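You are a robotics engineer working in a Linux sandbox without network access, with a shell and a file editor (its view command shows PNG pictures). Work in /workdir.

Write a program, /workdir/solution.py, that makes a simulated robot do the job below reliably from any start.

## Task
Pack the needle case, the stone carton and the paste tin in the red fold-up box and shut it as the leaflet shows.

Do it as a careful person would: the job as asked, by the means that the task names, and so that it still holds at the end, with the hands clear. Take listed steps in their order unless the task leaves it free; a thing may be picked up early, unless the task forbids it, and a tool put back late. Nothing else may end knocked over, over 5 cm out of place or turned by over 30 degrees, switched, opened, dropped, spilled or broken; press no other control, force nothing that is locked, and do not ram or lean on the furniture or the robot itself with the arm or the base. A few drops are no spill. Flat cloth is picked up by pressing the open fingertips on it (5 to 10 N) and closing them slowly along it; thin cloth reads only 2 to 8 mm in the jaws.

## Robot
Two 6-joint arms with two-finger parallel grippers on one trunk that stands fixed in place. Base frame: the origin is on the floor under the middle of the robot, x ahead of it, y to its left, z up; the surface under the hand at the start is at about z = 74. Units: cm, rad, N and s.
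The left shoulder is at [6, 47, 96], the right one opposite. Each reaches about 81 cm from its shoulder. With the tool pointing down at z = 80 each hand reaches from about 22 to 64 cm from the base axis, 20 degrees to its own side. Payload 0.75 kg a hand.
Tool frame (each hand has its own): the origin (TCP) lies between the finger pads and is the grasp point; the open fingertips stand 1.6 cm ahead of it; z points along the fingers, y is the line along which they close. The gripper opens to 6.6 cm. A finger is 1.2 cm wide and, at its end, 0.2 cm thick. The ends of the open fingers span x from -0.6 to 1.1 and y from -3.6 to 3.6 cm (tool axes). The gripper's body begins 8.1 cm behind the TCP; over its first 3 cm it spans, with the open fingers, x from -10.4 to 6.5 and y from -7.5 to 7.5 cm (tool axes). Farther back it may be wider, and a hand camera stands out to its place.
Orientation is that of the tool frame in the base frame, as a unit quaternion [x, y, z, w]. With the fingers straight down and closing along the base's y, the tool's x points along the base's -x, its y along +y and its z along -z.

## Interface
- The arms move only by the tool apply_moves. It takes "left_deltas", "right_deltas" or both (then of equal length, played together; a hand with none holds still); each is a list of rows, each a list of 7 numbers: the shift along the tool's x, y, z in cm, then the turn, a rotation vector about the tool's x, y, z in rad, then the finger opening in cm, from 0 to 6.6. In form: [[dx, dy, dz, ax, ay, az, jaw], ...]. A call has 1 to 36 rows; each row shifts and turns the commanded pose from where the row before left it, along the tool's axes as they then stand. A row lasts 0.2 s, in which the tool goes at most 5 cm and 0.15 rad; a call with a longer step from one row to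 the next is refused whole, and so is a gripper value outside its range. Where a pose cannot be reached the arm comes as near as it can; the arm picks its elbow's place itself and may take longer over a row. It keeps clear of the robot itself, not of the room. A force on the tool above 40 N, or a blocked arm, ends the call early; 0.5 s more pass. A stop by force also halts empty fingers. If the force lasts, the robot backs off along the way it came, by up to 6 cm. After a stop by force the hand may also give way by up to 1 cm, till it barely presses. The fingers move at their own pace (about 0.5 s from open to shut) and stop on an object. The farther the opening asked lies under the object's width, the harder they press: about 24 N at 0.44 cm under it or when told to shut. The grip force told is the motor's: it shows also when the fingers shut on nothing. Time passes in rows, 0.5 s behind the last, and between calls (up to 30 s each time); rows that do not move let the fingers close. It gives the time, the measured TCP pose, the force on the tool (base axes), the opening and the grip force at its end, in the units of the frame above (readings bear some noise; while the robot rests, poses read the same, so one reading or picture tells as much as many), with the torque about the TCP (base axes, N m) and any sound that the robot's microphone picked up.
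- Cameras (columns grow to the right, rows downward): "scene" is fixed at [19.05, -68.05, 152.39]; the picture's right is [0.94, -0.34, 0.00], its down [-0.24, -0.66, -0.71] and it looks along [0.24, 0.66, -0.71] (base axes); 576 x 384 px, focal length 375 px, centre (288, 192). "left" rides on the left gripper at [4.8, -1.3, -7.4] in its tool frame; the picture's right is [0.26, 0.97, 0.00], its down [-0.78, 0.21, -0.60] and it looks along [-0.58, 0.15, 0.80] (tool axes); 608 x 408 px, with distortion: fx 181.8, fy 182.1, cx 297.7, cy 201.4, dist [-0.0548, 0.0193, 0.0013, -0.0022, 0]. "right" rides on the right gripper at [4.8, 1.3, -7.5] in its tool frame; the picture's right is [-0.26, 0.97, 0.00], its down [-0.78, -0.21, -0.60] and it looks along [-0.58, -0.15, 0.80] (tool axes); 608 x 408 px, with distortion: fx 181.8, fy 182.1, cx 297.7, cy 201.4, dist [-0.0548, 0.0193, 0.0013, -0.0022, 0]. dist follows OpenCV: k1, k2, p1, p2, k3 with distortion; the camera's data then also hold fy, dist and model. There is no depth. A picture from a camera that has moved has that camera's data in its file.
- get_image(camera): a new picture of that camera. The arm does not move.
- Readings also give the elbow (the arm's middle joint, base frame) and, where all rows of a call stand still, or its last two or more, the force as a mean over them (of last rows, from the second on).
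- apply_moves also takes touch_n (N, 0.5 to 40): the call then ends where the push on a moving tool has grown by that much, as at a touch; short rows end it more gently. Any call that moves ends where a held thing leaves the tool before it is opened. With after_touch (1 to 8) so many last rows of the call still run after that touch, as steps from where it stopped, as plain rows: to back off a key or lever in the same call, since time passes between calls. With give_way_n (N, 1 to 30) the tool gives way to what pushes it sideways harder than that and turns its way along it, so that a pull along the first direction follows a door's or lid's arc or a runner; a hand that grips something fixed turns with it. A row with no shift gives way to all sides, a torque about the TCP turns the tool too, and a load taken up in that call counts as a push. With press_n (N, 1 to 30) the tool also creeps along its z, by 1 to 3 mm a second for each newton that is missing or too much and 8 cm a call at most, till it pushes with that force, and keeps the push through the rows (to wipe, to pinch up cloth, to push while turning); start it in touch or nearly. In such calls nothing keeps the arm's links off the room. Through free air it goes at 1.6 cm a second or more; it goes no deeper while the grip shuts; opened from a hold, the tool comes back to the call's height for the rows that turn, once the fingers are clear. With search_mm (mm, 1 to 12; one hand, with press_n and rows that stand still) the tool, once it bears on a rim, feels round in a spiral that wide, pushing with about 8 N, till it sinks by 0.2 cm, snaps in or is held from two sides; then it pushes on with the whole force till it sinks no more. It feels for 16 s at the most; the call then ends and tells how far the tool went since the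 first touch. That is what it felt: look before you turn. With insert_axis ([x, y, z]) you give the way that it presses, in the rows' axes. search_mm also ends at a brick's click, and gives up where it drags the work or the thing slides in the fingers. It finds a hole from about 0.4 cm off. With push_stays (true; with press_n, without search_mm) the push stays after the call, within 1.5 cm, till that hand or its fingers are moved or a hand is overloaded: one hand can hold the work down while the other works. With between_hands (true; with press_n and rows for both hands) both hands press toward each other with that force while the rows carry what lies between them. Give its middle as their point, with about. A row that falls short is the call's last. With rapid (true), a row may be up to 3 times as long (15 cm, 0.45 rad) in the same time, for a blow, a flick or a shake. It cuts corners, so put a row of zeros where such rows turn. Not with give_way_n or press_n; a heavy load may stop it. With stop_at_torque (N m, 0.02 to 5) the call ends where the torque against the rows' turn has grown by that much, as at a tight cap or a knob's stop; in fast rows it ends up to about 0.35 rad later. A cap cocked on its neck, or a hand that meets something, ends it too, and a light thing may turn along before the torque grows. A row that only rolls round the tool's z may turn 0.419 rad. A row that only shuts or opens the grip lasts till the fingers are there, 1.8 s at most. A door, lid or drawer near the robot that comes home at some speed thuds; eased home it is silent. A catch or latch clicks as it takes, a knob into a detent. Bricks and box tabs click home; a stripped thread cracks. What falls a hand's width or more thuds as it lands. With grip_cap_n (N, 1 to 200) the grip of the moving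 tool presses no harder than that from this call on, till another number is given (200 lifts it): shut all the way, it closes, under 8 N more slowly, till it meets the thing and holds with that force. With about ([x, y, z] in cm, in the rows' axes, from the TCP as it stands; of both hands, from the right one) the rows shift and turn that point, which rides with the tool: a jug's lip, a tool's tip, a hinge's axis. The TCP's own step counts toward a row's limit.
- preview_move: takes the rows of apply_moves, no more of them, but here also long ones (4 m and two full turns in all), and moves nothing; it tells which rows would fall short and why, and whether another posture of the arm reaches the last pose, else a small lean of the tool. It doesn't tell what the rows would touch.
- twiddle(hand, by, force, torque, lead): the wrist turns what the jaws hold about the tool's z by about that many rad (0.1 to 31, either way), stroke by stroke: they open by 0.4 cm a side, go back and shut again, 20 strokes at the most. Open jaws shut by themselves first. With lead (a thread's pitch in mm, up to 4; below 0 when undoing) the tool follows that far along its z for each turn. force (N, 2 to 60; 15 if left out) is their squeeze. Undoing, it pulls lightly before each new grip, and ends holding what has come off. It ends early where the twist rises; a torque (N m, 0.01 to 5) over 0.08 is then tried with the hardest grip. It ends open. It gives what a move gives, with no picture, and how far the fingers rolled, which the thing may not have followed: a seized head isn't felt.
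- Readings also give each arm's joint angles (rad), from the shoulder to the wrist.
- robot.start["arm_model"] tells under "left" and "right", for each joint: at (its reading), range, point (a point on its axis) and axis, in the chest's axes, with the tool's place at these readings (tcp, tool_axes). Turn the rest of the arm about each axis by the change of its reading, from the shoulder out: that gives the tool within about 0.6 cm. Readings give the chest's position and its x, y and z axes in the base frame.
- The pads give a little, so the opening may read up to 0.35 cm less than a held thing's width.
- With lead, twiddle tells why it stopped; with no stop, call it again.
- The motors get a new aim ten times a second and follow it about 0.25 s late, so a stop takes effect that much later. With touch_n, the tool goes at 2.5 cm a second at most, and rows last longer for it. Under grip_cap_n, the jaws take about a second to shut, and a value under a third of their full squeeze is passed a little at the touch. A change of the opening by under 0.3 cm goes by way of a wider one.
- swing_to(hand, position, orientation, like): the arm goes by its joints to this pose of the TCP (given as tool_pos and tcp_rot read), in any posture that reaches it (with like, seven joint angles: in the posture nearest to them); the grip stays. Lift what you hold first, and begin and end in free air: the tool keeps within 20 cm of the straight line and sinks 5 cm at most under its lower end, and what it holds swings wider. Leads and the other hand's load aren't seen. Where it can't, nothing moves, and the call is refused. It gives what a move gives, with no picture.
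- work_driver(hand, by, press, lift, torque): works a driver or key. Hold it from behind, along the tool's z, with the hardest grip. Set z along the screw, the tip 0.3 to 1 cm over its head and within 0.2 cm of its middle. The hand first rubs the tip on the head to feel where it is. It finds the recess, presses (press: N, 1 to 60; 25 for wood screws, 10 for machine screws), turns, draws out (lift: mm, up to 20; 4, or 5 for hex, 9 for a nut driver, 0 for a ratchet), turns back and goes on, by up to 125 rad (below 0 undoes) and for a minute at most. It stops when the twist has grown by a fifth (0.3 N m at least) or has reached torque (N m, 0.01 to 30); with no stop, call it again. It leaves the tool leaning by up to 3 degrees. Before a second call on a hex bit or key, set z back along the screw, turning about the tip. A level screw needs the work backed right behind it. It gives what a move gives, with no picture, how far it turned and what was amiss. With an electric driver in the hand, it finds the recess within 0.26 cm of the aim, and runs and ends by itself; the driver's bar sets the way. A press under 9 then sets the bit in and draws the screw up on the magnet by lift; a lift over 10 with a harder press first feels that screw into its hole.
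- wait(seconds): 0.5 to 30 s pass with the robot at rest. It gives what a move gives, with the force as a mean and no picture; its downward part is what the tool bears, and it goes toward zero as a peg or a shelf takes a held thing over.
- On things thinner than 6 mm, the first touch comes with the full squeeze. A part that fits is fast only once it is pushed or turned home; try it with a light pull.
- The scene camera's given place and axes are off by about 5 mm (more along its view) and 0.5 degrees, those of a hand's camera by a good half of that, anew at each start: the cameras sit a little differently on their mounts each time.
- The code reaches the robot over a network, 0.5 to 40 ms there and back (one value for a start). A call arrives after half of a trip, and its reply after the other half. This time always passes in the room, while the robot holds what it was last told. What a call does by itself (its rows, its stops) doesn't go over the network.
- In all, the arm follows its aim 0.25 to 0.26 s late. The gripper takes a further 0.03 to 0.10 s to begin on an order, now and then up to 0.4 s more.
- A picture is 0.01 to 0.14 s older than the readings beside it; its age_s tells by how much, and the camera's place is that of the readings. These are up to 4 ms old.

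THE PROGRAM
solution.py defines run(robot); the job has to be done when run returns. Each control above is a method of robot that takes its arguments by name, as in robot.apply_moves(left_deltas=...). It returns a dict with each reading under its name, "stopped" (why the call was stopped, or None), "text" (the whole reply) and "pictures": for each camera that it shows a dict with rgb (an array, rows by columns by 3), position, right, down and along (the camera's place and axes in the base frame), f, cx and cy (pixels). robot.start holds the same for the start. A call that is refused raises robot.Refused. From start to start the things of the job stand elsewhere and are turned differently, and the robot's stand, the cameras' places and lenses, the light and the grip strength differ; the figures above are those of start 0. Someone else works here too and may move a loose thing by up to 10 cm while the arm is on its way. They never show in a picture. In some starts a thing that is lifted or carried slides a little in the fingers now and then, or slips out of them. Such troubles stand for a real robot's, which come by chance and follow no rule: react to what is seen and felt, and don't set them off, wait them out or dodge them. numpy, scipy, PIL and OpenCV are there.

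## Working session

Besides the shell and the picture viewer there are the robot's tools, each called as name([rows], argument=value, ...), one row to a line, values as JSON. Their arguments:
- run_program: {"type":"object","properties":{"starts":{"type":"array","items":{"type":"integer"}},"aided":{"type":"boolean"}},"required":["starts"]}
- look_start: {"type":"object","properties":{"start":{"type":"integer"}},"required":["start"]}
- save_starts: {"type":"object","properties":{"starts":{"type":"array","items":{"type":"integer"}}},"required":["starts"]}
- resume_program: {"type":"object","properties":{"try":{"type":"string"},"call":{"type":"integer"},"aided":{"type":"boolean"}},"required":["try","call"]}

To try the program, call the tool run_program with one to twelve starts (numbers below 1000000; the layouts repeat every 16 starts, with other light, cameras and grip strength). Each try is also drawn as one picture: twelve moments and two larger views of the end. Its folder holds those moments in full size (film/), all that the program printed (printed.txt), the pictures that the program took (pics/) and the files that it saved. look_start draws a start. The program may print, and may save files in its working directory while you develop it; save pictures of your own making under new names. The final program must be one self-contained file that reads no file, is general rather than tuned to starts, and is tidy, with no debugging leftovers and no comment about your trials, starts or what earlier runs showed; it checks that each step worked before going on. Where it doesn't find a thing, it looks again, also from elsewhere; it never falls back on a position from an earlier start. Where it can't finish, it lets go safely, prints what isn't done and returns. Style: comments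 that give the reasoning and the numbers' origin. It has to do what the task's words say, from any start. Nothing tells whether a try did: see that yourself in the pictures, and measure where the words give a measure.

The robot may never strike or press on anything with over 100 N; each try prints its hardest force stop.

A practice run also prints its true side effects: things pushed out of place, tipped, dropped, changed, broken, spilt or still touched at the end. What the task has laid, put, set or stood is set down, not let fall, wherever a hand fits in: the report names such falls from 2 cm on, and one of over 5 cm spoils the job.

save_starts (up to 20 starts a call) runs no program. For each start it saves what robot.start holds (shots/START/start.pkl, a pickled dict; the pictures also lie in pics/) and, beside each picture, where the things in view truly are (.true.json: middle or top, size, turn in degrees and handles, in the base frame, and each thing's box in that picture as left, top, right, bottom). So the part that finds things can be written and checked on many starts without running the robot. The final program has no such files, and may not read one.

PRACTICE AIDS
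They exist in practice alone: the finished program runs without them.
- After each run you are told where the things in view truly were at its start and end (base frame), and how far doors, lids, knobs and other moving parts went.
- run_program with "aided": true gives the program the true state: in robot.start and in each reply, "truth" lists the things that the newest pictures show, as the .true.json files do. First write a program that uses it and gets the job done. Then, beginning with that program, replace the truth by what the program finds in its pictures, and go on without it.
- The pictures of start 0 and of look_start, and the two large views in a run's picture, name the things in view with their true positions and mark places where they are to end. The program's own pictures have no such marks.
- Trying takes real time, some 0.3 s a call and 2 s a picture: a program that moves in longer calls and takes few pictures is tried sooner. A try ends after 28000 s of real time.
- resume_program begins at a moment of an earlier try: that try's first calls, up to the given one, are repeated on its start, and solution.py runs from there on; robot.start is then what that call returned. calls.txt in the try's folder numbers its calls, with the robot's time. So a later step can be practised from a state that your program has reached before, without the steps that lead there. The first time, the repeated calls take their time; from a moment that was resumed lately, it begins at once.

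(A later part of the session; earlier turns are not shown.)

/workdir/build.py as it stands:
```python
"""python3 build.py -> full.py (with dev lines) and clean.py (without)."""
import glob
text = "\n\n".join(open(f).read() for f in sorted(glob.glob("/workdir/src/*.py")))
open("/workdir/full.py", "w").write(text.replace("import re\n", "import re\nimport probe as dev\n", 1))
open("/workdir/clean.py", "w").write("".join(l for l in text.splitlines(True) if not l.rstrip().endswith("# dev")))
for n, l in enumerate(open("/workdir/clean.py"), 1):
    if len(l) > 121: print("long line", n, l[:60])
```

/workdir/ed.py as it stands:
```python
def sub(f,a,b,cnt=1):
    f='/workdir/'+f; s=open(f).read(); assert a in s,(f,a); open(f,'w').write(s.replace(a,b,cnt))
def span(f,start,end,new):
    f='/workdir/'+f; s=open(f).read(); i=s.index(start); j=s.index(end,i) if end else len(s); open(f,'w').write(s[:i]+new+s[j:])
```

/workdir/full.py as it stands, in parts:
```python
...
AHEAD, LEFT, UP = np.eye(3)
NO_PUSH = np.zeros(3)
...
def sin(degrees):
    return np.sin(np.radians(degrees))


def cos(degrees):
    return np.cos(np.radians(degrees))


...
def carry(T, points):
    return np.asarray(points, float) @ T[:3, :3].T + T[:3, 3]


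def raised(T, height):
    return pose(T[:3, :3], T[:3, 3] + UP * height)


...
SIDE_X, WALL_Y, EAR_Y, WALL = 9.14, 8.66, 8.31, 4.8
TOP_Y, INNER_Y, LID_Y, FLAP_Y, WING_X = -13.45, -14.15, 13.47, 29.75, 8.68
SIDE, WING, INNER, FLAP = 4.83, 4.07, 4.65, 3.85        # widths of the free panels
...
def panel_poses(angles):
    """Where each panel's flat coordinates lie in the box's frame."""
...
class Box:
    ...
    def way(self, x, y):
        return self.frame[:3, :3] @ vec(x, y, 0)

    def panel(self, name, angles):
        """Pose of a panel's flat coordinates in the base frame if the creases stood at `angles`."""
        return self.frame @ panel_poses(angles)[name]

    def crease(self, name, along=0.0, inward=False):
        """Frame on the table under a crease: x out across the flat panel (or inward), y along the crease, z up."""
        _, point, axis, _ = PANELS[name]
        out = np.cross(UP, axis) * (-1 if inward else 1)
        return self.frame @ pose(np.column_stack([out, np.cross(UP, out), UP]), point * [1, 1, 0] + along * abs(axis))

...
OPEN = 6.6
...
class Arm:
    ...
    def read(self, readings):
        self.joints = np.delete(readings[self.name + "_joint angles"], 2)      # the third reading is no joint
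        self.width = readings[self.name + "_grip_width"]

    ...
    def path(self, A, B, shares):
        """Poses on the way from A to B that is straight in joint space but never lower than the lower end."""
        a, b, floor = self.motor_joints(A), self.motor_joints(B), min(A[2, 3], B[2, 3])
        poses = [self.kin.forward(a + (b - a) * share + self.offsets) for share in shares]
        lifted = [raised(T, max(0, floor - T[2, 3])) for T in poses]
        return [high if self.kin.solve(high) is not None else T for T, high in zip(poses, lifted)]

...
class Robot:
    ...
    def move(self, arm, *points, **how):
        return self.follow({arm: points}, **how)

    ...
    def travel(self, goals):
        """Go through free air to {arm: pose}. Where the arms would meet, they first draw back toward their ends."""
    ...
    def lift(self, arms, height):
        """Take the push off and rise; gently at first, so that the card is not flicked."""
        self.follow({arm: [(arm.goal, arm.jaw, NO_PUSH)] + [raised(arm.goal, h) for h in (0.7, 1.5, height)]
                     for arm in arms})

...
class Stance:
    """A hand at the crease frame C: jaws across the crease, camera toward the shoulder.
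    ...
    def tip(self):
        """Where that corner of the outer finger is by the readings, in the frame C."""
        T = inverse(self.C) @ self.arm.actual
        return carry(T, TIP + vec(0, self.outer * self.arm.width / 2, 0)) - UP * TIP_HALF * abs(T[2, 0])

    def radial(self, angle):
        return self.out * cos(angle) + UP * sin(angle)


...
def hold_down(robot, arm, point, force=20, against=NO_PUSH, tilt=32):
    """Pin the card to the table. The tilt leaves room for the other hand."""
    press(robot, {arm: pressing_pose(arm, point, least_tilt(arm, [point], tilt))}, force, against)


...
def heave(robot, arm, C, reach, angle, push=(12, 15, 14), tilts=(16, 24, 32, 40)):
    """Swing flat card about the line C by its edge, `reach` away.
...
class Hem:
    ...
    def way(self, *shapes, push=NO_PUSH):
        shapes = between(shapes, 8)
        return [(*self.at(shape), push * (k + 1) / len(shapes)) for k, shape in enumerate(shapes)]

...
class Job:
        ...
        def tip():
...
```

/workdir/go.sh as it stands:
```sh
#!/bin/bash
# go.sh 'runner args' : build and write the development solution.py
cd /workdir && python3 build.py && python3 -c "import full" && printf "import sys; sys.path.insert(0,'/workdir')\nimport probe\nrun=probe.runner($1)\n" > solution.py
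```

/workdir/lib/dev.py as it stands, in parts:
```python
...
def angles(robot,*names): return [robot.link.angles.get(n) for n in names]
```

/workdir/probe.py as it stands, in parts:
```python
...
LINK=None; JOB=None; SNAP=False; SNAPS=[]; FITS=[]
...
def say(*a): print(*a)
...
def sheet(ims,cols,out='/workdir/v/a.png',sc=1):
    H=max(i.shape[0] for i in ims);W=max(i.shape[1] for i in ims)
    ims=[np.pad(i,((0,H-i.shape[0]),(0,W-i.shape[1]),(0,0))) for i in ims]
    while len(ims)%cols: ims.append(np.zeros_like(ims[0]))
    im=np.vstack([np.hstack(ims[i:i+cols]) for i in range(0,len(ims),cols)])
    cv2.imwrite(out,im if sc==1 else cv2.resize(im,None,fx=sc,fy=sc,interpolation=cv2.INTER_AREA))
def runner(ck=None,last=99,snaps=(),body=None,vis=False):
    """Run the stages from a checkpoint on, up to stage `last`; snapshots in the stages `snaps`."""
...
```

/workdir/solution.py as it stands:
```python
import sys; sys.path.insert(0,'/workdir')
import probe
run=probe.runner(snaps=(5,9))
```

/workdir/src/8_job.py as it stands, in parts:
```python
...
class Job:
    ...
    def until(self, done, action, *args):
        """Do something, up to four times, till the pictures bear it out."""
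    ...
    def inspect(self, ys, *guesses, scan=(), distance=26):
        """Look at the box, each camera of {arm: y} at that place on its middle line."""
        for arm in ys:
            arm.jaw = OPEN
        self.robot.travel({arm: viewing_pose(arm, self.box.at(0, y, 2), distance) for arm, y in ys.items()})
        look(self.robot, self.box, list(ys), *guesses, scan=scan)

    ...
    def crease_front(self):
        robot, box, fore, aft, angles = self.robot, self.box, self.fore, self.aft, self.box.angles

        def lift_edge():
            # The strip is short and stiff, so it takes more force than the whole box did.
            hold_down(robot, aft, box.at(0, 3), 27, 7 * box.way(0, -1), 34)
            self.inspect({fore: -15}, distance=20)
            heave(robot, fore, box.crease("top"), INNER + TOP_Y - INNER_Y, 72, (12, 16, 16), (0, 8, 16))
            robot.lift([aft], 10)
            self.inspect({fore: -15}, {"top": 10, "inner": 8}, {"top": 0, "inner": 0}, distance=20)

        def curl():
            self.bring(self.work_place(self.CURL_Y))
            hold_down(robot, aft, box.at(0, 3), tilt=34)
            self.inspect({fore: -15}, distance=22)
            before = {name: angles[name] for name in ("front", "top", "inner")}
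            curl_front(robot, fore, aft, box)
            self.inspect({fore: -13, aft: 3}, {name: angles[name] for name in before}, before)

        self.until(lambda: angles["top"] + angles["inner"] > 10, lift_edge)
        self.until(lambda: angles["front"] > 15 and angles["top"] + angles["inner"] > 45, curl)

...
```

```bash
cd /workdir && for s in 16 18 20 27; do echo == $s; grep -n "CHECKPOINT" runs/062_start$s/log.txt | tr '\n' ';'; echo; done; awk '/STAGE 4/,/STAGE 6/' runs/062_start16/log.txt | cut -c1-190; cat ed.py; cat sl.py
```

```text
== 16
28:CHECKPOINT 1 call 45;40:CHECKPOINT 2 call 73;63:CHECKPOINT 3 call 138;75:CHECKPOINT 4 call 199;95:CHECKPOINT 5 call 256;120:CHECKPOINT 6 call 309;141:CHECKPOINT 7 call 366;156:CHECKPOINT 8 call 411;163:CHECKPOINT 9 call 433;174:CHECKPOINT 10 call 457;
== 18
28:CHECKPOINT 1 call 45;34:CHECKPOINT 2 call 56;59:CHECKPOINT 3 call 144;71:CHECKPOINT 4 call 201;91:CHECKPOINT 5 call 259;111:CHECKPOINT 6 call 309;133:CHECKPOINT 7 call 375;149:CHECKPOINT 8 call 431;156:CHECKPOINT 9 call 453;167:CHECKPOINT 10 call 477;
== 20
30:CHECKPOINT 1 call 53;40:CHECKPOINT 2 call 76;64:CHECKPOINT 3 call 151;77:CHECKPOINT 4 call 215;97:CHECKPOINT 5 call 273;124:CHECKPOINT 6 call 324;146:CHECKPOINT 7 call 390;161:CHECKPOINT 8 call 429;168:CHECKPOINT 9 call 451;179:CHECKPOINT 10 call 475;
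== 27
28:CHECKPOINT 1 call 45;36:CHECKPOINT 2 call 61;65:CHECKPOINT 3 call 150;76:CHECKPOINT 4 call 203;96:CHECKPOINT 5 call 261;117:CHECKPOINT 6 call 306;139:CHECKPOINT 7 call 371;154:CHECKPOINT 8 call 419;161:CHECKPOINT 9 call 441;172:CHECKPOINT 10 call 464;
STAGE 4 crease the front wall #199 t=433 real 499
  LOOK #203 t=441 votes 163/5 at [ 38.2   0.9 180.5] err 0.2 0.6 1 | 
    . above [6.37 0.21 1.33] w 6.58 F [-2. -2.  4.] tilt 0
    . low [6.2  0.23 0.01] w 6.58 F [ 1. -1. 16.] tilt 0
    . edge [5.21 0.25 0.05] w 4.21 F [ 5.  4. 18.] tilt 0
    . down [ 5.08 -0.1   0.09] w 4.32 F [ 6. -3. -4.] tilt 0
    . top [2.34 0.97 3.47] w 4.11 F [5. 5. 1.] tilt 0
  LOOK #214 t=468 votes 183/3 at [ 38.    0.8 180.3] err 0.1 0.7 0 | 
NOT DONE lift_edge ()
  LOOK #218 t=473 votes 157/5 at [ 38.1   0.8 180.3] err 0.2 0.7 0 | 
    . above [6.27 0.18 1.5 ] w 6.6 F [-1. -1.  3.] tilt 0
    . low [6.29 0.14 0.01] w 6.6 F [-0.  1. 16.] tilt 0
    . edge [5.22 0.07 0.06] w 4.0 F [ 7.  7. 15.] tilt 0
    . down [ 5.09 -0.14  0.04] w 4.11 F [ 5. -3. -4.] tilt 0
    . top [3.83 0.62 3.11] w 4.19 F [17.  8.  5.] tilt 0
  LOOK #229 t=500 votes 141/2 at [ 37.9   0.7 180.2] err 0.2 0.6 0 | top 10(10) inner 7(7)
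  LOOK #237 t=513 votes 196/35 at [ 38.7   8.2 180.4] err 0.3 0.6 0 | 
  LOOK #241 t=522 votes 124/4 at [ 38.5   8.1 180.6] err 0.2 0.6 1 | 
  LOOK #256 t=566 votes 295/15 at [ 38.4   8.3 181.3] err 0.1 0.6 0 | front 21(23) inner 56(57)
CHECKPOINT 5 call 256
STAGE 5 lock the front wall #256 t=566 real 610
  LOOK #265 t=580 votes 190/37 at [ 39.1   3.6 180.1] err 0.3 0.7 0 | 
  LOOK #274 t=601 votes 100/10 at [ 38.9   3.5 180.8] err 0.2 0.5 1 | s+ 87(88) s- 88(87)
    . up [ 0.69 -0.02  3.85] w 6.6 F [ 2. -1.  2.] tilt 0
     snap up #278 s+=82 be+=89 fe+=88 front=81 top=12 s-=81 fe-=88
    . over [0.31 1.11 2.42] w 3.67 F [3. 5. 8.] tilt 0
     snap over #280 s+=84 front=89 top=24 inner=111 s-=84
    . squeeze [0.26 0.87 1.35] w 1.85 F [ 9. 12. 22.] tilt 0
   [282 t=619] ['stopped in row 9 (left hand): the held thing left the tool; the commanded pose is now the measured one']
    . squeeze [-0.19 -0.12  1.93] w 1.14 F [-1. -1.  2.] tilt 0
    . home [0.05 0.18 1.7 ] w 1.25 F [-4.  0.  3.] tilt 0
     snap home #285 s+=88 fe+=90 top=56 inner=121 s-=88 fe-=90
   [288 t=630] ['stopped in row 9 (left hand): the held thing left the tool; the commanded pose is now the measured one']
    . jaw 0 [0.34 0.3  1.05] w 0.83 F [4. 6. 3.] tilt 0
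     snap jaw 0 #292 top=71 inner=109
    . jaw 1.3 [0.66 0.24 1.06] w 1.35 F [3. 4. 2.] tilt 0
     snap jaw 1.3 #294 top=75 inner=104
    . jaw 0 [0.4  0.3  0.95] w 0.83 F [2. 3. 2.] tilt 0
     snap jaw 0 #296 
    . jaw 1.5 [0.78 0.17 1.01] w 1.53 F [2. 3. 2.] tilt 0
     snap jaw 1.5 #298 top=79 inner=100
   [299 t=641] ['heard: click, click']
   travel [-1.9  0.3] [-0.7  1.5  1.5]
  LOOK #309 t=658 votes 322/4 at [ 39.3   3.8 180.9] err 0.2 0.6 -0 | top 86(80) inner 94(99)
CHECKPOINT 6 call 309
STAGE 6 fold the lid's wings #309 t=658 real 695
def sub(f,a,b,cnt=1):
    f='/workdir/'+f; s=open(f).read(); assert a in s,(f,a); open(f,'w').write(s.replace(a,b,cnt))
def span(f,start,end,new):
    f='/workdir/'+f; s=open(f).read(); i=s.index(start); j=s.index(end,i) if end else len(s); open(f,'w').write(s[:i]+new+s[j:])
"""Only what is unusual in a run's log."""
import sys,re,glob
for run in sys.argv[1:]:
  for f in sorted(glob.glob(f'/workdir/runs/{run}*/log.txt')):
    print('==',f.split('/')[-2]); st=''; prev=''; tops=[]; lows=[]; errs=[]
    for l in open(f):
        l=re.sub(r' +',' ',l.strip()).replace('; the commanded pose is now the measured one','')
        if l.startswith('STAGE'): st=l.split()[1]
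        if l.startswith('. top'): tops.append(' '.join(re.findall(r'-?\d+\.\d?',l)[:3:2]))
        if l.startswith('. low') and st!='9': lows.append(re.findall(r'-?\d+\.\d*',l)[2])
        if l.startswith('LOOK'):
            prev=l; m=re.search(r'err (\S+) (\S+)',l)
            if m: errs.append((float(m[1]),float(m[2])))
            bad=[x for x in re.findall(r'(\S+) (-?\d+)\((-?\d+)\)',l) if abs(int(x[1])-int(x[2]))>10 and not (x[1]=='0' and x[0][:2] in('fe','be'))]
            if bad: print(st,l.split(' at ')[0],*['%s %s(%s)'%x for x in bad])
        elif l.startswith('NOT DONE'): print(st,l[:30],'<-',prev[:130])
        elif re.match(r'Trying|travel|foot|END|\[\d+ t=|full\.|\w*Error|calibration',l) and 'left the tool' not in l and 'click' not in l: print(st,l[:170])
        elif l.startswith('ITEM') and (float(re.search(r'\] (\S+)',l)[1])>0.4 or 'SIDE' in l or not l.endswith('tilt 0')): print(st,l)
    if errs: print('tops',' | '.join(tops),'lows',*lows,'err x %.1f..%.1f y %.1f..%.1f'%(min(e[0] for e in errs),max(e[0] for e in errs),min(e[1] for e in errs),max(e[1] for e in errs)))
```

```bash
cd /workdir && cp src/8_job.py /tmp/8_job_old.py && python3 - <<'E'
from ed import *
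span('src/8_job.py','        def lift_edge():','        def curl():','''        def edge_height():
            return carry(box.panel("inner", angles), (0, INNER_Y - INNER, 0))[2] - TABLE_Z

        def lift_edge():
            hold_down(robot, aft, box.at(0, 3), 25, 6 * box.way(0, -1), 34)
            self.inspect({fore: -15}, distance=20)
            heave(robot, fore, box.crease("front"), INNER - INNER_Y - WALL_Y, 55, tilts=(0, 8, 16))
            robot.lift([aft], 10)
            self.inspect({fore: -15}, *(dict(zip(("front", "top", "inner"), shape)) for shape in (
                (0, 10, 8), (12, 0, 0), (0, 0, 0))), distance=20)
            dev.say("   edge", edge_height())  # dev

''')
sub('src/8_job.py','self.until(lambda: angles["top"] + angles["inner"] > 10, lift_edge)','self.until(lambda: edge_height() > 0.9, lift_edge)')
E
cat > t6.py <<'E'
import sys; sys.path.insert(0,'/workdir')
E
./go.sh "ck='062_start16/ck_4.pkl',last=4,snaps=(4,)"; cat solution.py
```

```text
import sys; sys.path.insert(0,'/workdir')
import probe
run=probe.runner(ck='062_start16/ck_4.pkl',last=4,snaps=(4,))
```

resume_program(try="062_start16", call=199, aided=true)

```text
start 16: the program ran to its end; ended at 565 s after 63 calls; force stops 1, the hardest at 40 N; side effects: none; picture: runs/063_start16/film.png
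truly, at the start (base frame, cm): needle case middle [61.8, 35.8, 74.9], turned -69.0 degrees; red fold-up box inside top [47.6, -3.3, 74.3], turned -172.0 degrees; stone carton middle [32.8, -36.1, 75.0], turned 52.0 degrees; paste tin middle [38.5, 33.5, 75.0], turned -27.0 degrees; red fold-up box middle [47.5, -3.1, 74.1], turned -172.0 degrees; red fold-up box right side middle [36.1, -4.7, 74.1], turned to 0.0 degrees (shut 90.0, open 0.0); red fold-up box right back ear middle [37.6, -15.6, 74.1], turned to 0.0 degrees (shut 90.0, open 0.0); red fold-up box right front ear middle [34.5, 6.4, 74.1], turned to -0.0 degrees (shut 90.0, open 0.0); red fold-up box back wall middle [49.1, -14.1, 74.1], turned to -0.0 degrees (shut 90.0, open 0.0); red fold-up box front wall middle [46.0, 7.8, 74.1], turned to -0.0 degrees (shut 90.0, open 0.0); red fold-up box right lid wing middle [40.1, -26.3, 74.1], turned to 0.0 degrees (shut 90.0, open 0.0); red fold-up box wall top middle [45.6, 10.5, 74.1], turned to -0.0 degrees (shut 90.0, open 0.0); red fold-up box inner wall middle [45.3, 13.2, 74.1], turned to 0.0 degrees (shut 90.0, open 0.0); red fold-up box lid middle [50.5, -24.6, 74.1], turned to 0.0 degrees (shut 90.0, open 0.0); red fold-up box left side middle [59.0, -1.5, 74.1], turned to 0.0 degrees (shut 90.0, open 0.0); red fold-up box left back ear middle [60.5, -12.5, 74.1], turned to 0.0 degrees (shut 90.0, open 0.0)
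truly, at the end (base frame, cm): needle case middle [61.8, 35.8, 74.9], turned -69.0 degrees; red fold-up box inside top [38.1, 7.7, 74.3], turned -180.0 degrees; stone carton middle [33.3, -39.6, 75.0], turned 0.0 degrees; paste tin middle [38.0, 42.6, 75.0], turned -27.0 degrees; red fold-up box middle [38.1, 7.9, 74.2], turned -180.0 degrees; red fold-up box inner wall middle [38.0, 21.4, 78.8], turned to 60.3 degrees (shut 90.0, open 0.0); red fold-up box left back ear middle [45.2, -0.3, 77.0], turned to 92.3 degrees (shut 90.0, open 0.0); red fold-up box right back ear middle [31.4, -0.4, 76.9], turned to 91.3 degrees (shut 90.0, open 0.0); red fold-up box wall top middle [38.0, 21.3, 76.3], turned to 9.4 degrees (shut 90.0, open 0.0); red fold-up box back wall middle [38.2, -3.2, 74.1], turned to -0.0 degrees (shut 90.0, open 0.0); red fold-up box left front ear middle [44.9, 17.0, 77.0], turned to 75.9 degrees (shut 90.0, open 0.0); red fold-up box left side middle [47.7, 8.0, 76.5], turned to 79.2 degrees (shut 90.0, open 0.0); red fold-up box front wall middle [38.1, 18.8, 75.1], turned to 23.7 degrees (shut 90.0, open 0.0); red fold-up box right front ear middle [31.4, 16.8, 77.0], turned to 77.6 degrees (shut 90.0, open 0.0); red fold-up box right side middle [28.6, 7.8, 76.5], turned to 81.1 degrees (shut 90.0, open 0.0); red fold-up box lid middle [38.3, -13.7, 74.1], turned to 0.0 degrees (shut 90.0, open 0.0)
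truly, parts that move: red fold-up box right side turns from 90 (shut) to 0 (open) degrees: 0 at the start, -0.1 to 151.4 on the way, 81.1 at the end; red fold-up box right back ear turns from 90 (shut) to 0 (open) degrees: 0 at the start, -46.7 to 158.3 on the way, 91.3 at the end; red fold-up box right front ear turns from 90 (shut) to 0 (open) degrees: -0 at the start, -46.7 to 133.3 on the way, 77.6 at the end; red fold-up box back wall turns from 90 (shut) to 0 (open) degrees: -0 at the start, -0.8 to 14.5 on the way, -0 at the end; red fold-up box front wall turns from 90 (shut) to 0 (open) degrees: -0 at the start, -0.1 to 54.9 on the way, 23.7 at the end; red fold-up box right lid wing turns from 90 (shut) to 0 (open) degrees: 0 at the start, 0 to 1.2 on the way, 1 at the end; red fold-up box wall top turns from 90 (shut) to 0 (open) degrees: -0 at the start, -0 to 20.7 on the way, 9.4 at the end; red fold-up box inner wall turns from 90 (shut) to 0 (open) degrees: 0 at the start, 0 to 102.7 on the way, 60.3 at the end
ok
```

```bash
cd /workdir && cut -c1-190 runs/063_start16/log.txt; python3 - <<'E'
import probe,glob,cv2
fs=sorted(glob.glob('runs/063_start16/snap_*.jpg'))
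probe.sheet([cv2.imread(f) for f in fs[:6]],3,sc=0.7)
E
```

```text
STAGE 4 crease the front wall #199 t=433 real 0
  LOOK #203 t=440 votes 163/6 at [ 38.2   0.9 180.4] err 0.1 0.6 0 | s+ 83(84) be+ 93(92) fe+ 79(78) s- 83(82) be- 93(93) fe- 75(76)
    . above [11.23  0.16  1.28] w 6.58 F [-0. -0.  3.] tilt 0
    . low [10.96  0.15  0.08] w 6.6 F [ 2. -1. 20.] tilt 0
    . edge [10.05  0.19  0.06] w 4.32 F [ 6.  1. 14.] tilt 0
    . down [ 9.9  -0.23  0.12] w 4.42 F [ 5. -6. -3.] tilt 0
    . top [5.8  0.77 7.22] w 4.19 F [ 6.  6. -0.] tilt 0
     snap top #211 
  LOOK #215 t=467 votes 180/2 at [ 38.2   0.8 179.6] err 0.1 0.6 1 | top -4(1)
   edge 0.03291541035054024
NOT DONE lift_edge ()
  LOOK #219 t=472 votes 163/6 at [ 38.2   0.8 179.6] err 0.1 0.6 1 | top -5(1)
    . above [11.    0.27  1.46] w 6.58 F [-2. -2.  4.] tilt 0
    . low [11.12  0.19  0.05] w 6.6 F [ 1.  1. 18.] tilt 0
    . edge [10.15  0.09  0.04] w 3.85 F [ 6.  6. 13.] tilt 0
    . down [10.02  0.04  0.15] w 3.95 F [ 9.  5. -4.] tilt 0
    . top [6.34 0.51 7.07] w 3.87 F [9. 6. 1.] tilt 0
     snap top #227 front=36 top=18 inner=12
  LOOK #231 t=498 votes 135/4 at [ 37.9   0.8 180. ] err 0.1 0.5 -0 | front 18(16) top -0(6) inner 3(1)
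   edge 3.328322449929331
  LOOK #240 t=512 votes 190/35 at [ 38.7   8.4 180.3] err 0.2 0.7 0 | top -0(6)
  LOOK #244 t=521 votes 110/7 at [ 38.6   8.2 180.3] err 0.1 0.6 0 | top -0(6)
     snap taken #248 
     snap pulled #251 s+=81 fe+=81 front=55 top=16 inner=13 s-=79 fe-=80
     snap curled #257 fe+=78 front=20 top=19 inner=103 fe-=76
  LOOK #262 t=565 votes 292/10 at [ 38.3   8.5 180.7] err 0.2 0.6 1 | front 21(24) top 16(9) inner 56(60)
CHECKPOINT 5 call 262
END #262 t=565 real 180
```

View /workdir/v/a.png

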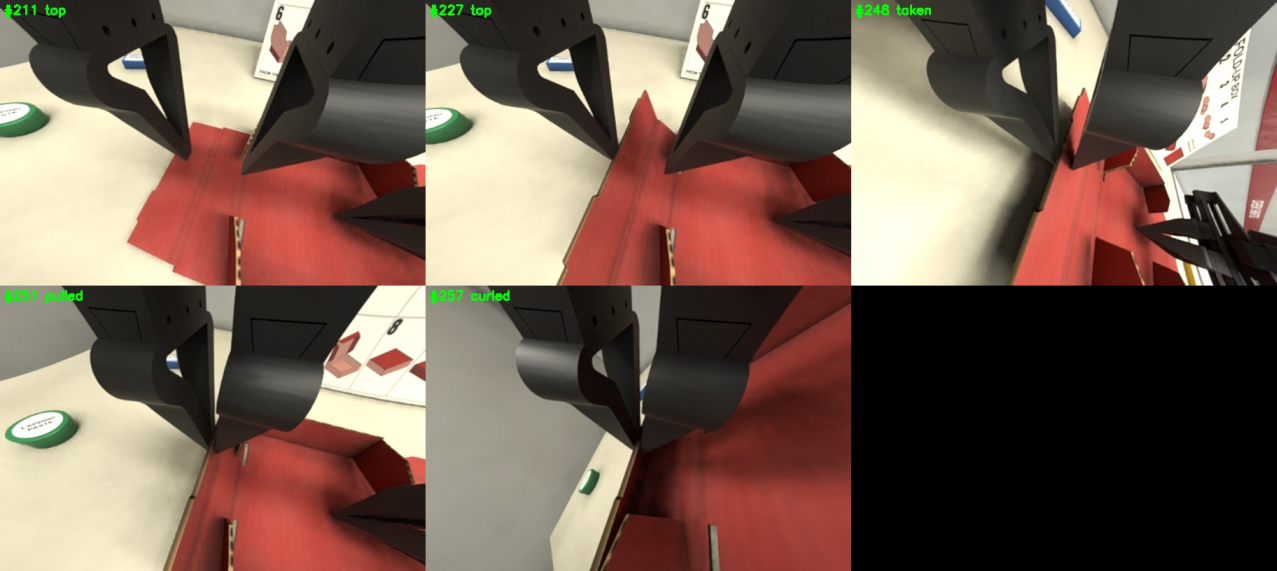

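```bash
cd /workdir && cat > t6.py <<'E'
import sys; sys.path.insert(0,'/workdir')
import probe, full as F, numpy as np
from full import *
def heave2(robot, arm, C, reach, angle, push=(12, 15, 14), tilts=(16, 24, 32, 40), lean=6, down=(5,3)):
    dev=probe
    spots = [(reach + 1, 0), (reach + 1, 7), (reach * cos(angle), reach * sin(angle) + 3)]
    s = Stance(arm, C, spots, lean, tilts)
    arm.jaw, beside = OPEN, s.at(reach + 0.8, 0)
    robot.travel({arm: raised(beside, 8)})
    robot.move(arm, raised(beside, 2.6), raised(beside, 2), raised(beside, 1.5))
    dev.tip(s, "above")  # dev
    x = reach + 0.8 + 0.8 * (reach + 0.8 - s.tip()[0])     # moves end up to 0.5 cm off
    robot.move(arm, s.at(x, 1.3), s.at(x, 0.8), s.at(x, 0.1), (s.at(x, 0), OPEN, -5 * UP), speed=3)
    dev.tip(s, "low",snap=True)  # dev
    floor, jaw = s.tip()[2], float(np.clip(OPEN - 2 * (s.tip()[0] - reach + 0.4), 3.2, 5.6))
    robot.move(arm, *[(s.at(x - (OPEN - w) / 2, floor, jaw=w), w, -4 * UP) for w in np.linspace(OPEN, jaw, 4)[1:]])
    dev.tip(s, "edge",snap=True)  # dev
    T = s.at(reach, floor, jaw=jaw)
    robot.move(arm, (T, jaw, -5 * s.out - down[0] * UP), (T, jaw, -push[0] * s.out - down[1] * UP), speed=3)
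    dev.tip(s, "down",snap=True)  # dev
    def at(a):
        return s.at(reach * cos(a), reach * sin(a) + floor, jaw=jaw)
    arc = [(at(a), jaw, min(1.5, a / 8) * s.radial(a + 90) - np.interp(a, [0, 20, 45], push) * s.radial(a))
           for a in np.linspace(0, angle, 13)]
    for k,p in enumerate(arc[:7]):
        robot.move(arm, p, speed=7); dev.tip(s,'arc%d'%k,snap=True); print('       ',{k:round(probe.LINK.angles.get(k),1) for k in ('front','top','inner')}, probe.LINK.box['centre'])
    robot.move(arm,*arc[7:],speed=7)
    dev.tip(s, "top", snap=True)  # dev
    T = at(0.45 * angle)
    robot.move(arm, *[(A, jaw, force / 2) for A, _, force in arc[-2:5:-1]], (T, jaw, NO_PUSH), (T, OPEN), raised(T, 3))
def body(job):
    robot,box,fore,aft=job.robot,job.box,job.fore,job.aft
    hold_down(robot, aft, box.at(0, 3), 25, 6 * box.way(0, -1), 34)
    job.inspect({fore: -15}, distance=20)
    heave2(robot, fore, box.crease("front"), INNER - INNER_Y - WALL_Y, 55, tilts=(0, 8, 16))
run=probe.runner(ck='062_start16/ck_4.pkl',body=body)
E
cp t6.py solution.py
```

```text
(no output)
```

resume_program(try="062_start16", call=199, aided=true)

```text
start 16: the program ran to its end; ended at 460 s after 29 calls; force stops 0; side effects: sampler is still touched; picture: runs/064_start16/film.png
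truly, at the start (base frame, cm): needle case middle [61.8, 35.8, 74.9], turned -69.0 degrees; red fold-up box inside top [47.6, -3.3, 74.3], turned -172.0 degrees; stone carton middle [32.8, -36.1, 75.0], turned 52.0 degrees; paste tin middle [38.5, 33.5, 75.0], turned -27.0 degrees; red fold-up box middle [47.5, -3.1, 74.1], turned -172.0 degrees; red fold-up box right side middle [36.1, -4.7, 74.1], turned to 0.0 degrees (shut 90.0, open 0.0); red fold-up box right back ear middle [37.6, -15.6, 74.1], turned to 0.0 degrees (shut 90.0, open 0.0); red fold-up box right front ear middle [34.5, 6.4, 74.1], turned to -0.0 degrees (shut 90.0, open 0.0); red fold-up box back wall middle [49.1, -14.1, 74.1], turned to -0.0 degrees (shut 90.0, open 0.0); red fold-up box front wall middle [46.0, 7.8, 74.1], turned to -0.0 degrees (shut 90.0, open 0.0); red fold-up box right lid wing middle [40.1, -26.3, 74.1], turned to 0.0 degrees (shut 90.0, open 0.0); red fold-up box wall top middle [45.6, 10.5, 74.1], turned to -0.0 degrees (shut 90.0, open 0.0); red fold-up box inner wall middle [45.3, 13.2, 74.1], turned to 0.0 degrees (shut 90.0, open 0.0); red fold-up box lid middle [50.5, -24.6, 74.1], turned to 0.0 degrees (shut 90.0, open 0.0); red fold-up box left side middle [59.0, -1.5, 74.1], turned to 0.0 degrees (shut 90.0, open 0.0); red fold-up box left back ear middle [60.5, -12.5, 74.1], turned to 0.0 degrees (shut 90.0, open 0.0)
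truly, at the end (base frame, cm): needle case middle [61.8, 35.8, 74.9], turned -69.0 degrees; red fold-up box inside top [38.0, 0.0, 74.3], turned 179.0 degrees; stone carton middle [33.3, -39.6, 75.0], turned 0.0 degrees; paste tin middle [38.0, 42.6, 75.0], turned -27.0 degrees; red fold-up box middle [38.0, 0.2, 74.1], turned 179.0 degrees; red fold-up box back wall middle [37.9, -10.9, 74.2], turned to 0.1 degrees (shut 90.0, open 0.0); red fold-up box right back ear middle [31.2, -8.0, 76.8], turned to 91.6 degrees (shut 90.0, open 0.0); red fold-up box left back ear middle [44.8, -8.1, 76.9], turned to 92.7 degrees (shut 90.0, open 0.0); red fold-up box inner wall middle [38.2, 16.7, 74.2], turned to 0.8 degrees (shut 90.0, open 0.0); red fold-up box wall top middle [38.2, 14.0, 74.2], turned to 0.6 degrees (shut 90.0, open 0.0); red fold-up box right side middle [28.6, 0.3, 76.6], turned to 83.5 degrees (shut 90.0, open 0.0); red fold-up box left side middle [47.5, 0.1, 76.5], turned to 81.9 degrees (shut 90.0, open 0.0); red fold-up box front wall middle [38.2, 11.3, 74.1], turned to -0.0 degrees (shut 90.0, open 0.0); red fold-up box left front ear middle [44.8, 9.1, 76.9], turned to 76.0 degrees (shut 90.0, open 0.0); red fold-up box right front ear middle [31.5, 9.2, 76.9], turned to 77.7 degrees (shut 90.0, open 0.0); red fold-up box lid middle [37.8, -21.4, 74.2], turned to -0.1 degrees (shut 90.0, open 0.0)
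truly, parts that move: red fold-up box right side turns from 90 (shut) to 0 (open) degrees: 0 at the start, 0 to 83.5 on the way, 83.5 at the end; red fold-up box right back ear turns from 90 (shut) to 0 (open) degrees: 0 at the start, 0 to 91.7 on the way, 91.6 at the end; red fold-up box right front ear turns from 90 (shut) to 0 (open) degrees: -0 at the start, -0 to 77.7 on the way, 77.7 at the end; red fold-up box back wall turns from 90 (shut) to 0 (open) degrees: -0 at the start, -0.1 to 0.1 on the way, 0.1 at the end; red fold-up box front wall turns from 90 (shut) to 0 (open) degrees: -0 at the start, -0 to 5.9 on the way, -0 at the end; red fold-up box right lid wing turns from 90 (shut) to 0 (open) degrees: 0 at the start, 0 to 0 on the way, 0 at the end; red fold-up box wall top turns from 90 (shut) to 0 (open) degrees: -0 at the start, -0 to 3.6 on the way, 0.6 at the end; red fold-up box inner wall turns from 90 (shut) to 0 (open) degrees: 0 at the start, 0 to 3 on the way, 0.8 at the end
ok
```

```bash
cd /workdir && cut -c1-190 runs/064_start16/log.txt
```

```text
  LOOK #203 t=439 votes 161/6 at [ 38.2   1.  180.5] err 0.2 0.7 0 | s+ 83(84) be+ 93(92) fe+ 79(78) s- 83(82) be- 94(93) fe- 75(76)
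    . above [11.14  0.29  1.26] w 6.58 F [-1. -2.  3.] tilt 0
    . low [10.9   0.13  0.05] w 6.58 F [-1. -4. 19.] tilt 0
     snap low #207 
    . edge [9.95 0.21 0.03] w 4.29 F [ 8.  6. 12.] tilt 0
     snap edge #209 
    . down [ 9.77 -0.14  0.1 ] w 4.47 F [ 7. -3. -3.] tilt 0
     snap down #211 
    . arc0 [ 9.83 -0.25  0.1 ] w 4.45 F [ 5. -4. -5.] tilt 0
     snap arc0 #213 
        {'front': 0.2, 'top': 0.0, 'inner': -0.0} [38.1, 0.2, 74.1]
    . arc1 [ 9.78 -0.25  0.91] w 4.34 F [ 6. -2. -6.] tilt 0
     snap arc1 #215 front=4
        {'front': 3.5, 'top': 1.5, 'inner': 1.1} [38.1, 0.2, 74.1]
    . arc2 [ 9.65 -0.25  1.7 ] w 4.34 F [ 6. -1. -5.] tilt 0
     snap arc2 #217 front=6 top=4 inner=3
        {'front': 5.9, 'top': 3.6, 'inner': 3.0} [38.1, 0.2, 74.1]
    . arc3 [8.96 0.27 2.29] w 4.24 F [ 1.  2. -5.] tilt 0
     snap arc3 #219 front=-0 top=1 inner=1
        {'front': -0.0, 'top': 0.6, 'inner': 0.8} [38.0, 0.2, 74.1]
    . arc4 [8.81 0.63 2.48] w 4.24 F [ 1.  1. -4.] tilt 0
     snap arc4 #221 
        {'front': -0.0, 'top': 0.6, 'inner': 0.8} [38.0, 0.2, 74.1]
    . arc5 [8.71 0.8  2.98] w 4.24 F [ 1.  1. -5.] tilt 0
     snap arc5 #223 
        {'front': -0.0, 'top': 0.6, 'inner': 0.8} [38.0, 0.2, 74.1]
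    . arc6 [8.6  0.82 3.56] w 4.24 F [ 2.  1. -5.] tilt 0
     snap arc6 #225 
        {'front': -0.0, 'top': 0.6, 'inner': 0.8} [38.0, 0.2, 74.1]
    . top [5.84 0.85 7.06] w 4.24 F [ 6.  6. -1.] tilt 0
     snap top #227 
END #228 t=460 real 26
```

```bash
cd /workdir && python3 - <<'E'
s=open('t6.py').read()
s=s.replace("print('       ',{k:round(probe.LINK.angles.get(k),1) for k in ('front','top','inner')}, probe.LINK.box['centre'])","A=probe.LINK.angles; print('       ',{k:round(A.get(k),1) for k in ('front','top','inner')}, probe.LINK.box['centre'], 'edge z %.2f'%(carry(panel_poses(A)['inner'],(0,INNER_Y-INNER,0))[2]))")
s=s.replace("dev.tip(s,'arc%d'%k,snap=True)","dev.tip(s,'arc%d'%k); probe.LINK.get_image(camera=arm.name)")
s=s.replace('arc[:7]','arc[:5]').replace('arc[7:]','arc[5:]')
s=s.replace("25, 6 * box.way(0, -1), 34)","28, 10 * box.way(0, -1), 34)").replace("55, tilts=(0, 8, 16))","55, push=(19,19,16), tilts=(0, 8, 16))")
open('t6.py','w').write(s)
E
cp t6.py solution.py
```

```text
(no output)
```

resume_program(try="062_start16", call=199, aided=true)

```text
start 16: the program ran to its end; ended at 459 s after 25 calls; force stops 0; side effects: sampler is still touched; picture: runs/065_start16/film.png
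truly, at the start (base frame, cm): needle case middle [61.8, 35.8, 74.9], turned -69.0 degrees; red fold-up box inside top [47.6, -3.3, 74.3], turned -172.0 degrees; stone carton middle [32.8, -36.1, 75.0], turned 52.0 degrees; paste tin middle [38.5, 33.5, 75.0], turned -27.0 degrees; red fold-up box middle [47.5, -3.1, 74.1], turned -172.0 degrees; red fold-up box right side middle [36.1, -4.7, 74.1], turned to 0.0 degrees (shut 90.0, open 0.0); red fold-up box right back ear middle [37.6, -15.6, 74.1], turned to 0.0 degrees (shut 90.0, open 0.0); red fold-up box right front ear middle [34.5, 6.4, 74.1], turned to -0.0 degrees (shut 90.0, open 0.0); red fold-up box back wall middle [49.1, -14.1, 74.1], turned to -0.0 degrees (shut 90.0, open 0.0); red fold-up box front wall middle [46.0, 7.8, 74.1], turned to -0.0 degrees (shut 90.0, open 0.0); red fold-up box right lid wing middle [40.1, -26.3, 74.1], turned to 0.0 degrees (shut 90.0, open 0.0); red fold-up box wall top middle [45.6, 10.5, 74.1], turned to -0.0 degrees (shut 90.0, open 0.0); red fold-up box inner wall middle [45.3, 13.2, 74.1], turned to 0.0 degrees (shut 90.0, open 0.0); red fold-up box lid middle [50.5, -24.6, 74.1], turned to 0.0 degrees (shut 90.0, open 0.0); red fold-up box left side middle [59.0, -1.5, 74.1], turned to 0.0 degrees (shut 90.0, open 0.0); red fold-up box left back ear middle [60.5, -12.5, 74.1], turned to 0.0 degrees (shut 90.0, open 0.0)
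truly, at the end (base frame, cm): needle case middle [61.8, 35.8, 74.9], turned -69.0 degrees; red fold-up box inside top [37.9, 0.0, 74.3], turned -179.0 degrees; stone carton middle [33.3, -39.6, 75.0], turned 0.0 degrees; paste tin middle [38.0, 42.6, 75.0], turned -27.0 degrees; red fold-up box middle [37.9, 0.2, 74.1], turned -179.0 degrees; red fold-up box inner wall middle [37.8, 16.5, 75.5], turned to -0.3 degrees (shut 90.0, open 0.0); red fold-up box back wall middle [38.0, -10.9, 74.2], turned to 0.1 degrees (shut 90.0, open 0.0); red fold-up box right back ear middle [31.3, -8.2, 76.8], turned to 91.6 degrees (shut 90.0, open 0.0); red fold-up box left back ear middle [44.8, -8.0, 76.9], turned to 92.6 degrees (shut 90.0, open 0.0); red fold-up box wall top middle [37.8, 13.9, 74.9], turned to 4.7 degrees (shut 90.0, open 0.0); red fold-up box right side middle [28.5, 0.1, 76.5], turned to 83.5 degrees (shut 90.0, open 0.0); red fold-up box left side middle [47.4, 0.2, 76.5], turned to 81.9 degrees (shut 90.0, open 0.0); red fold-up box front wall middle [37.8, 11.2, 74.5], turned to 8.5 degrees (shut 90.0, open 0.0); red fold-up box left front ear middle [44.5, 9.2, 76.9], turned to 76.0 degrees (shut 90.0, open 0.0); red fold-up box right front ear middle [31.2, 9.0, 76.9], turned to 77.7 degrees (shut 90.0, open 0.0); red fold-up box lid middle [38.1, -21.5, 74.2], turned to -0.1 degrees (shut 90.0, open 0.0)
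truly, parts that move: red fold-up box right side turns from 90 (shut) to 0 (open) degrees: 0 at the start, 0 to 83.5 on the way, 83.5 at the end; red fold-up box right back ear turns from 90 (shut) to 0 (open) degrees: 0 at the start, 0 to 91.7 on the way, 91.6 at the end; red fold-up box right front ear turns from 90 (shut) to 0 (open) degrees: -0 at the start, -0 to 77.7 on the way, 77.7 at the end; red fold-up box back wall turns from 90 (shut) to 0 (open) degrees: -0 at the start, -0.1 to 0.1 on the way, 0.1 at the end; red fold-up box front wall turns from 90 (shut) to 0 (open) degrees: -0 at the start, -0 to 27.3 on the way, 8.5 at the end; red fold-up box right lid wing turns from 90 (shut) to 0 (open) degrees: 0 at the start, 0 to 0 on the way, 0 at the end; red fold-up box wall top turns from 90 (shut) to 0 (open) degrees: -0 at the start, -0 to 20.6 on the way, 4.7 at the end; red fold-up box inner wall turns from 90 (shut) to 0 (open) degrees: 0 at the start, -0.3 to 13.4 on the way, -0.3 at the end
ok
```

```bash
cd /workdir && cut -c1-190 runs/065_start16/log.txt
```

```text
  LOOK #203 t=439 votes 162/6 at [ 38.2   0.9 180.5] err 0.2 0.6 0 | s+ 83(84) be+ 93(92) fe+ 79(78) s- 83(82) be- 93(93) fe- 75(76)
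    . above [11.14  0.14  1.39] w 6.58 F [-2. -3.  2.] tilt 0
    . low [10.98  0.08  0.01] w 6.58 F [-1. -3. 15.] tilt 0
     snap low #207 
    . edge [10.11  0.11  0.05] w 4.24 F [ 9.  4. 16.] tilt 0
     snap edge #209 
    . down [ 9.95 -0.18  0.04] w 4.39 F [15.  2. -3.] tilt 0
     snap down #211 
    . arc0 [ 9.78 -0.35  0.17] w 4.39 F [12. -2. -6.] tilt 0
        {'front': 0.4, 'top': 0.1, 'inner': 0.0} [38.1, 0.2, 74.1] edge z 0.08
    . arc1 [ 9.81 -0.2   0.43] w 4.26 F [ 9. -2. -5.] tilt 0
        {'front': 2.0, 'top': 0.3, 'inner': 0.2} [38.1, 0.1, 74.1] edge z 0.40
    . arc2 [ 9.75 -0.16  1.19] w 4.26 F [ 8. -2. -5.] tilt 0
        {'front': 4.3, 'top': 2.5, 'inner': 2.0} [38.1, 0.1, 74.1] edge z 1.16
    . arc3 [9.65 0.06 1.75] w 4.24 F [ 7. -3. -4.] tilt 0
        {'front': 6.0, 'top': 4.1, 'inner': 3.5} [38.0, 0.1, 74.1] edge z 1.72
    . arc4 [9.65 0.36 1.94] w 4.24 F [ 7. -2. -4.] tilt 0
        {'front': 6.8, 'top': 4.5, 'inner': 3.9} [38.0, 0.1, 74.1] edge z 1.93
    . top [6.8  0.66 6.39] w 4.21 F [10.  2.  0.] tilt 0
     snap top #223 front=27 top=21 inner=13
END #224 t=459 real 25
```

```bash
cd /workdir && cp /tmp/8_job_old.py src/8_job.py && python3 - <<'E'
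from ed import *
sub('src/8_job.py','27, 7 * box.way(0, -1), 34)','28, 10 * box.way(0, -1), 34)')
sub('src/8_job.py','72, (12, 16, 16), (0, 8, 16))','72, (19, 20, 18), (0, 8, 16))')
E
./go.sh "ck='062_start16/ck_4.pkl',last=4,snaps=(4,)"
```

```text
(no output)
```

resume_program(try="062_start16", call=199, aided=true)

```text
start 16: the program ran to its end; ended at 600 s after 79 calls; force stops 0; side effects: none; picture: runs/066_start16/film.png
truly, at the start (base frame, cm): needle case middle [61.8, 35.8, 74.9], turned -69.0 degrees; red fold-up box inside top [47.6, -3.3, 74.3], turned -172.0 degrees; stone carton middle [32.8, -36.1, 75.0], turned 52.0 degrees; paste tin middle [38.5, 33.5, 75.0], turned -27.0 degrees; red fold-up box middle [47.5, -3.1, 74.1], turned -172.0 degrees; red fold-up box right side middle [36.1, -4.7, 74.1], turned to 0.0 degrees (shut 90.0, open 0.0); red fold-up box right back ear middle [37.6, -15.6, 74.1], turned to 0.0 degrees (shut 90.0, open 0.0); red fold-up box right front ear middle [34.5, 6.4, 74.1], turned to -0.0 degrees (shut 90.0, open 0.0); red fold-up box back wall middle [49.1, -14.1, 74.1], turned to -0.0 degrees (shut 90.0, open 0.0); red fold-up box front wall middle [46.0, 7.8, 74.1], turned to -0.0 degrees (shut 90.0, open 0.0); red fold-up box right lid wing middle [40.1, -26.3, 74.1], turned to 0.0 degrees (shut 90.0, open 0.0); red fold-up box wall top middle [45.6, 10.5, 74.1], turned to -0.0 degrees (shut 90.0, open 0.0); red fold-up box inner wall middle [45.3, 13.2, 74.1], turned to 0.0 degrees (shut 90.0, open 0.0); red fold-up box lid middle [50.5, -24.6, 74.1], turned to 0.0 degrees (shut 90.0, open 0.0); red fold-up box left side middle [59.0, -1.5, 74.1], turned to 0.0 degrees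 (shut 90.0, open 0.0); red fold-up box left back ear middle [60.5, -12.5, 74.1], turned to 0.0 degrees (shut 90.0, open 0.0)
truly, at the end (base frame, cm): needle case middle [61.8, 35.8, 74.9], turned -69.0 degrees; red fold-up box inside top [38.5, 7.6, 74.3], turned -179.0 degrees; stone carton middle [33.3, -39.6, 75.0], turned 0.0 degrees; paste tin middle [38.0, 42.6, 75.0], turned -27.0 degrees; red fold-up box middle [38.5, 7.8, 74.2], turned -179.0 degrees; red fold-up box inner wall middle [38.3, 21.4, 78.6], turned to 53.2 degrees (shut 90.0, open 0.0); red fold-up box left back ear middle [45.5, -0.4, 77.0], turned to 92.2 degrees (shut 90.0, open 0.0); red fold-up box right back ear middle [31.7, -0.6, 76.9], turned to 91.2 degrees (shut 90.0, open 0.0); red fold-up box wall top middle [38.3, 21.2, 76.0], turned to 17.9 degrees (shut 90.0, open 0.0); red fold-up box back wall middle [38.6, -3.3, 74.2], turned to -0.0 degrees (shut 90.0, open 0.0); red fold-up box left front ear middle [45.2, 16.9, 77.0], turned to 76.1 degrees (shut 90.0, open 0.0); red fold-up box left side middle [48.1, 7.9, 76.5], turned to 79.5 degrees (shut 90.0, open 0.0); red fold-up box front wall middle [38.4, 18.7, 75.0], turned to 20.1 degrees (shut 90.0, open 0.0); red fold-up box right front ear middle [31.7, 16.6, 77.0], turned to 77.6 degrees (shut 90.0, open 0.0); red fold-up box right side middle [29.0, 7.7, 76.5], turned to 81.2 degrees (shut 90.0, open 0.0); red fold-up box lid middle [38.7, -13.9, 74.1], turned to 0.0 degrees (shut 90.0, open 0.0)
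truly, parts that move: red fold-up box right side turns from 90 (shut) to 0 (open) degrees: 0 at the start, 0 to 83.5 on the way, 81.2 at the end; red fold-up box right back ear turns from 90 (shut) to 0 (open) degrees: 0 at the start, 0 to 91.7 on the way, 91.2 at the end; red fold-up box right front ear turns from 90 (shut) to 0 (open) degrees: -0 at the start, -0 to 80.5 on the way, 77.6 at the end; red fold-up box back wall turns from 90 (shut) to 0 (open) degrees: -0 at the start, -0.1 to 0.1 on the way, -0 at the end; red fold-up box front wall turns from 90 (shut) to 0 (open) degrees: -0 at the start, -0 to 51.5 on the way, 20.1 at the end; red fold-up box right lid wing turns from 90 (shut) to 0 (open) degrees: 0 at the start, 0 to 0.9 on the way, 0.9 at the end; red fold-up box wall top turns from 90 (shut) to 0 (open) degrees: -0 at the start, -0.1 to 36.1 on the way, 17.9 at the end; red fold-up box inner wall turns from 90 (shut) to 0 (open) degrees: 0 at the start, -0.1 to 91.1 on the way, 53.2 at the end
ok
```

```bash
cd /workdir && cut -c1-190 runs/066_start16/log.txt
```

```text
STAGE 4 crease the front wall #199 t=433 real 0
  LOOK #203 t=440 votes 162/5 at [ 38.2   1.  180.5] err 0.2 0.6 0 | s+ 83(84) be+ 93(92) fe+ 79(78) s- 83(82) be- 93(93) fe- 75(76)
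    . above [6.36 0.28 1.26] w 6.58 F [-3. -3.  2.] tilt 0
    . low [6.14 0.18 0.05] w 6.58 F [ 0. -2. 15.] tilt 0
    . edge [5.34 0.16 0.04] w 4.32 F [ 6.  2. 16.] tilt 0
    . down [ 5.07 -0.2   0.08] w 4.42 F [12.  0. -4.] tilt 0
    . top [2.47 1.08 3.2 ] w 4.19 F [5. 5. 1.] tilt 0
     snap top #211 
  LOOK #215 t=467 votes 182/3 at [ 38.3   0.8 180.7] err 0.2 0.6 1 | 
NOT DONE lift_edge ()
  LOOK #219 t=473 votes 164/6 at [ 38.2   1.  180.7] err 0.2 0.7 1 | 
    . above [6.26 0.32 1.41] w 6.58 F [-1. -1.  4.] tilt 0
    . low [6.26 0.16 0.04] w 6.6 F [ 0. -1. 18.] tilt 0
    . edge [5.26 0.08 0.04] w 4.06 F [ 6.  7. 16.] tilt 0
    . down [ 4.97 -0.32  0.14] w 4.24 F [10. -2. -4.] tilt 0
    . top [4.22 0.84 2.75] w 4.29 F [19.  7.  4.] tilt 0
     snap top #227 front=3 top=14 inner=14
  LOOK #231 t=500 votes 170/2 at [ 38.1   0.6 179.7] err 0.2 0.7 1 | top 5(5) inner 1(1)
NOT DONE lift_edge ()
  LOOK #235 t=506 votes 158/6 at [ 37.9   0.8 179.8] err 0.2 0.6 1 | 
    . above [6.4  0.18 1.3 ] w 6.6 F [-1. -2.  3.] tilt 0
    . low [6.11 0.04 0.05] w 6.58 F [-1. -2. 14.] tilt 0
    . edge [5.16 0.27 0.04] w 4.32 F [ 5.  2. 12.] tilt 0
    . down [ 4.99 -0.05  0.08] w 4.5 F [12. -0. -4.] tilt 0
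    . top [3.68 1.09 2.82] w 4.45 F [16.  8.  4.] tilt 0
     snap top #243 front=1 top=25 inner=16
  LOOK #247 t=533 votes 139/2 at [ 37.7   0.4 179.5] err 0.1 0.5 1 | top 9(10) inner 5(4)
  LOOK #256 t=546 votes 194/38 at [ 38.7   8.3 180.2] err 0.2 0.6 0 | 
  LOOK #260 t=556 votes 128/7 at [ 38.6   8.3 180.4] err 0.2 0.7 0 | 
     snap taken #264 
     snap pulled #267 s+=81 fe+=80 front=52 top=22 inner=12 s-=79 fe-=79
     snap curled #273 fe+=78 front=17 top=34 inner=91 fe-=76
  LOOK #278 t=600 votes 296/12 at [ 38.6   8.4 180.9] err 0.1 0.6 -0 | front 19(20) top 16(18) inner 56(53)
CHECKPOINT 5 call 278
END #278 t=600 real 122
```

```bash
cd /workdir && ls v | head -50; ls pics | head; ls runs | tail -15; ls runs/062_start16 | head -30
```

```text
a.png
b.png
r0.png
s0.png
057_start14
058_start13
059_start21
059_start25
060_start17
060_start25
061_start17
062_start16
062_start18
062_start20
062_start27
063_start16
064_start16
065_start16
066_start16
calls.txt
ck_1.pkl
ck_10.pkl
ck_2.pkl
ck_3.pkl
ck_4.pkl
ck_5.pkl
ck_6.pkl
ck_7.pkl
ck_8.pkl
ck_9.pkl
film
film.png
fit_082.jpg
fit_082.pkl
fit_090.jpg
fit_090.pkl
fit_103.jpg
fit_103.pkl
fit_116.jpg
fit_116.pkl
fit_127.jpg
fit_127.pkl
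fit_138.jpg
fit_138.pkl
fit_147.jpg
fit_147.pkl
fit_155.jpg
fit_155.pkl
fit_157.jpg
```

```bash
cd /workdir && ls runs | head -8; ls runs/001*/pics | head -20; ls runs/002*/pics | head -30; ls lib
```

```text
002_start0
003_start15
004_start15
005_start15
006_start9
007_start9
008_start9
009_start9
000_left.json
000_left.png
000_right.json
000_right.png
000_scene.json
000_scene.png
008_right.json
008_right.png
010_right.json
010_right.png
012_right.json
012_right.png
014_right.json
014_right.png
017_right.json
017_right.png
019_right.json
019_right.png
021_left.json
021_left.png
022_scene.json
022_scene.png
047_left.json
047_left.png
048_right.json
048_right.png
049_scene.json
049_scene.png
__pycache__
arm.py
calib.py
clear.py
dbg.py
dev.py
fold.py
fold_old.py
fold_v2.py
kin.py
vis.pyls: cannot access 'runs/001*/pics': No such file or directory
```

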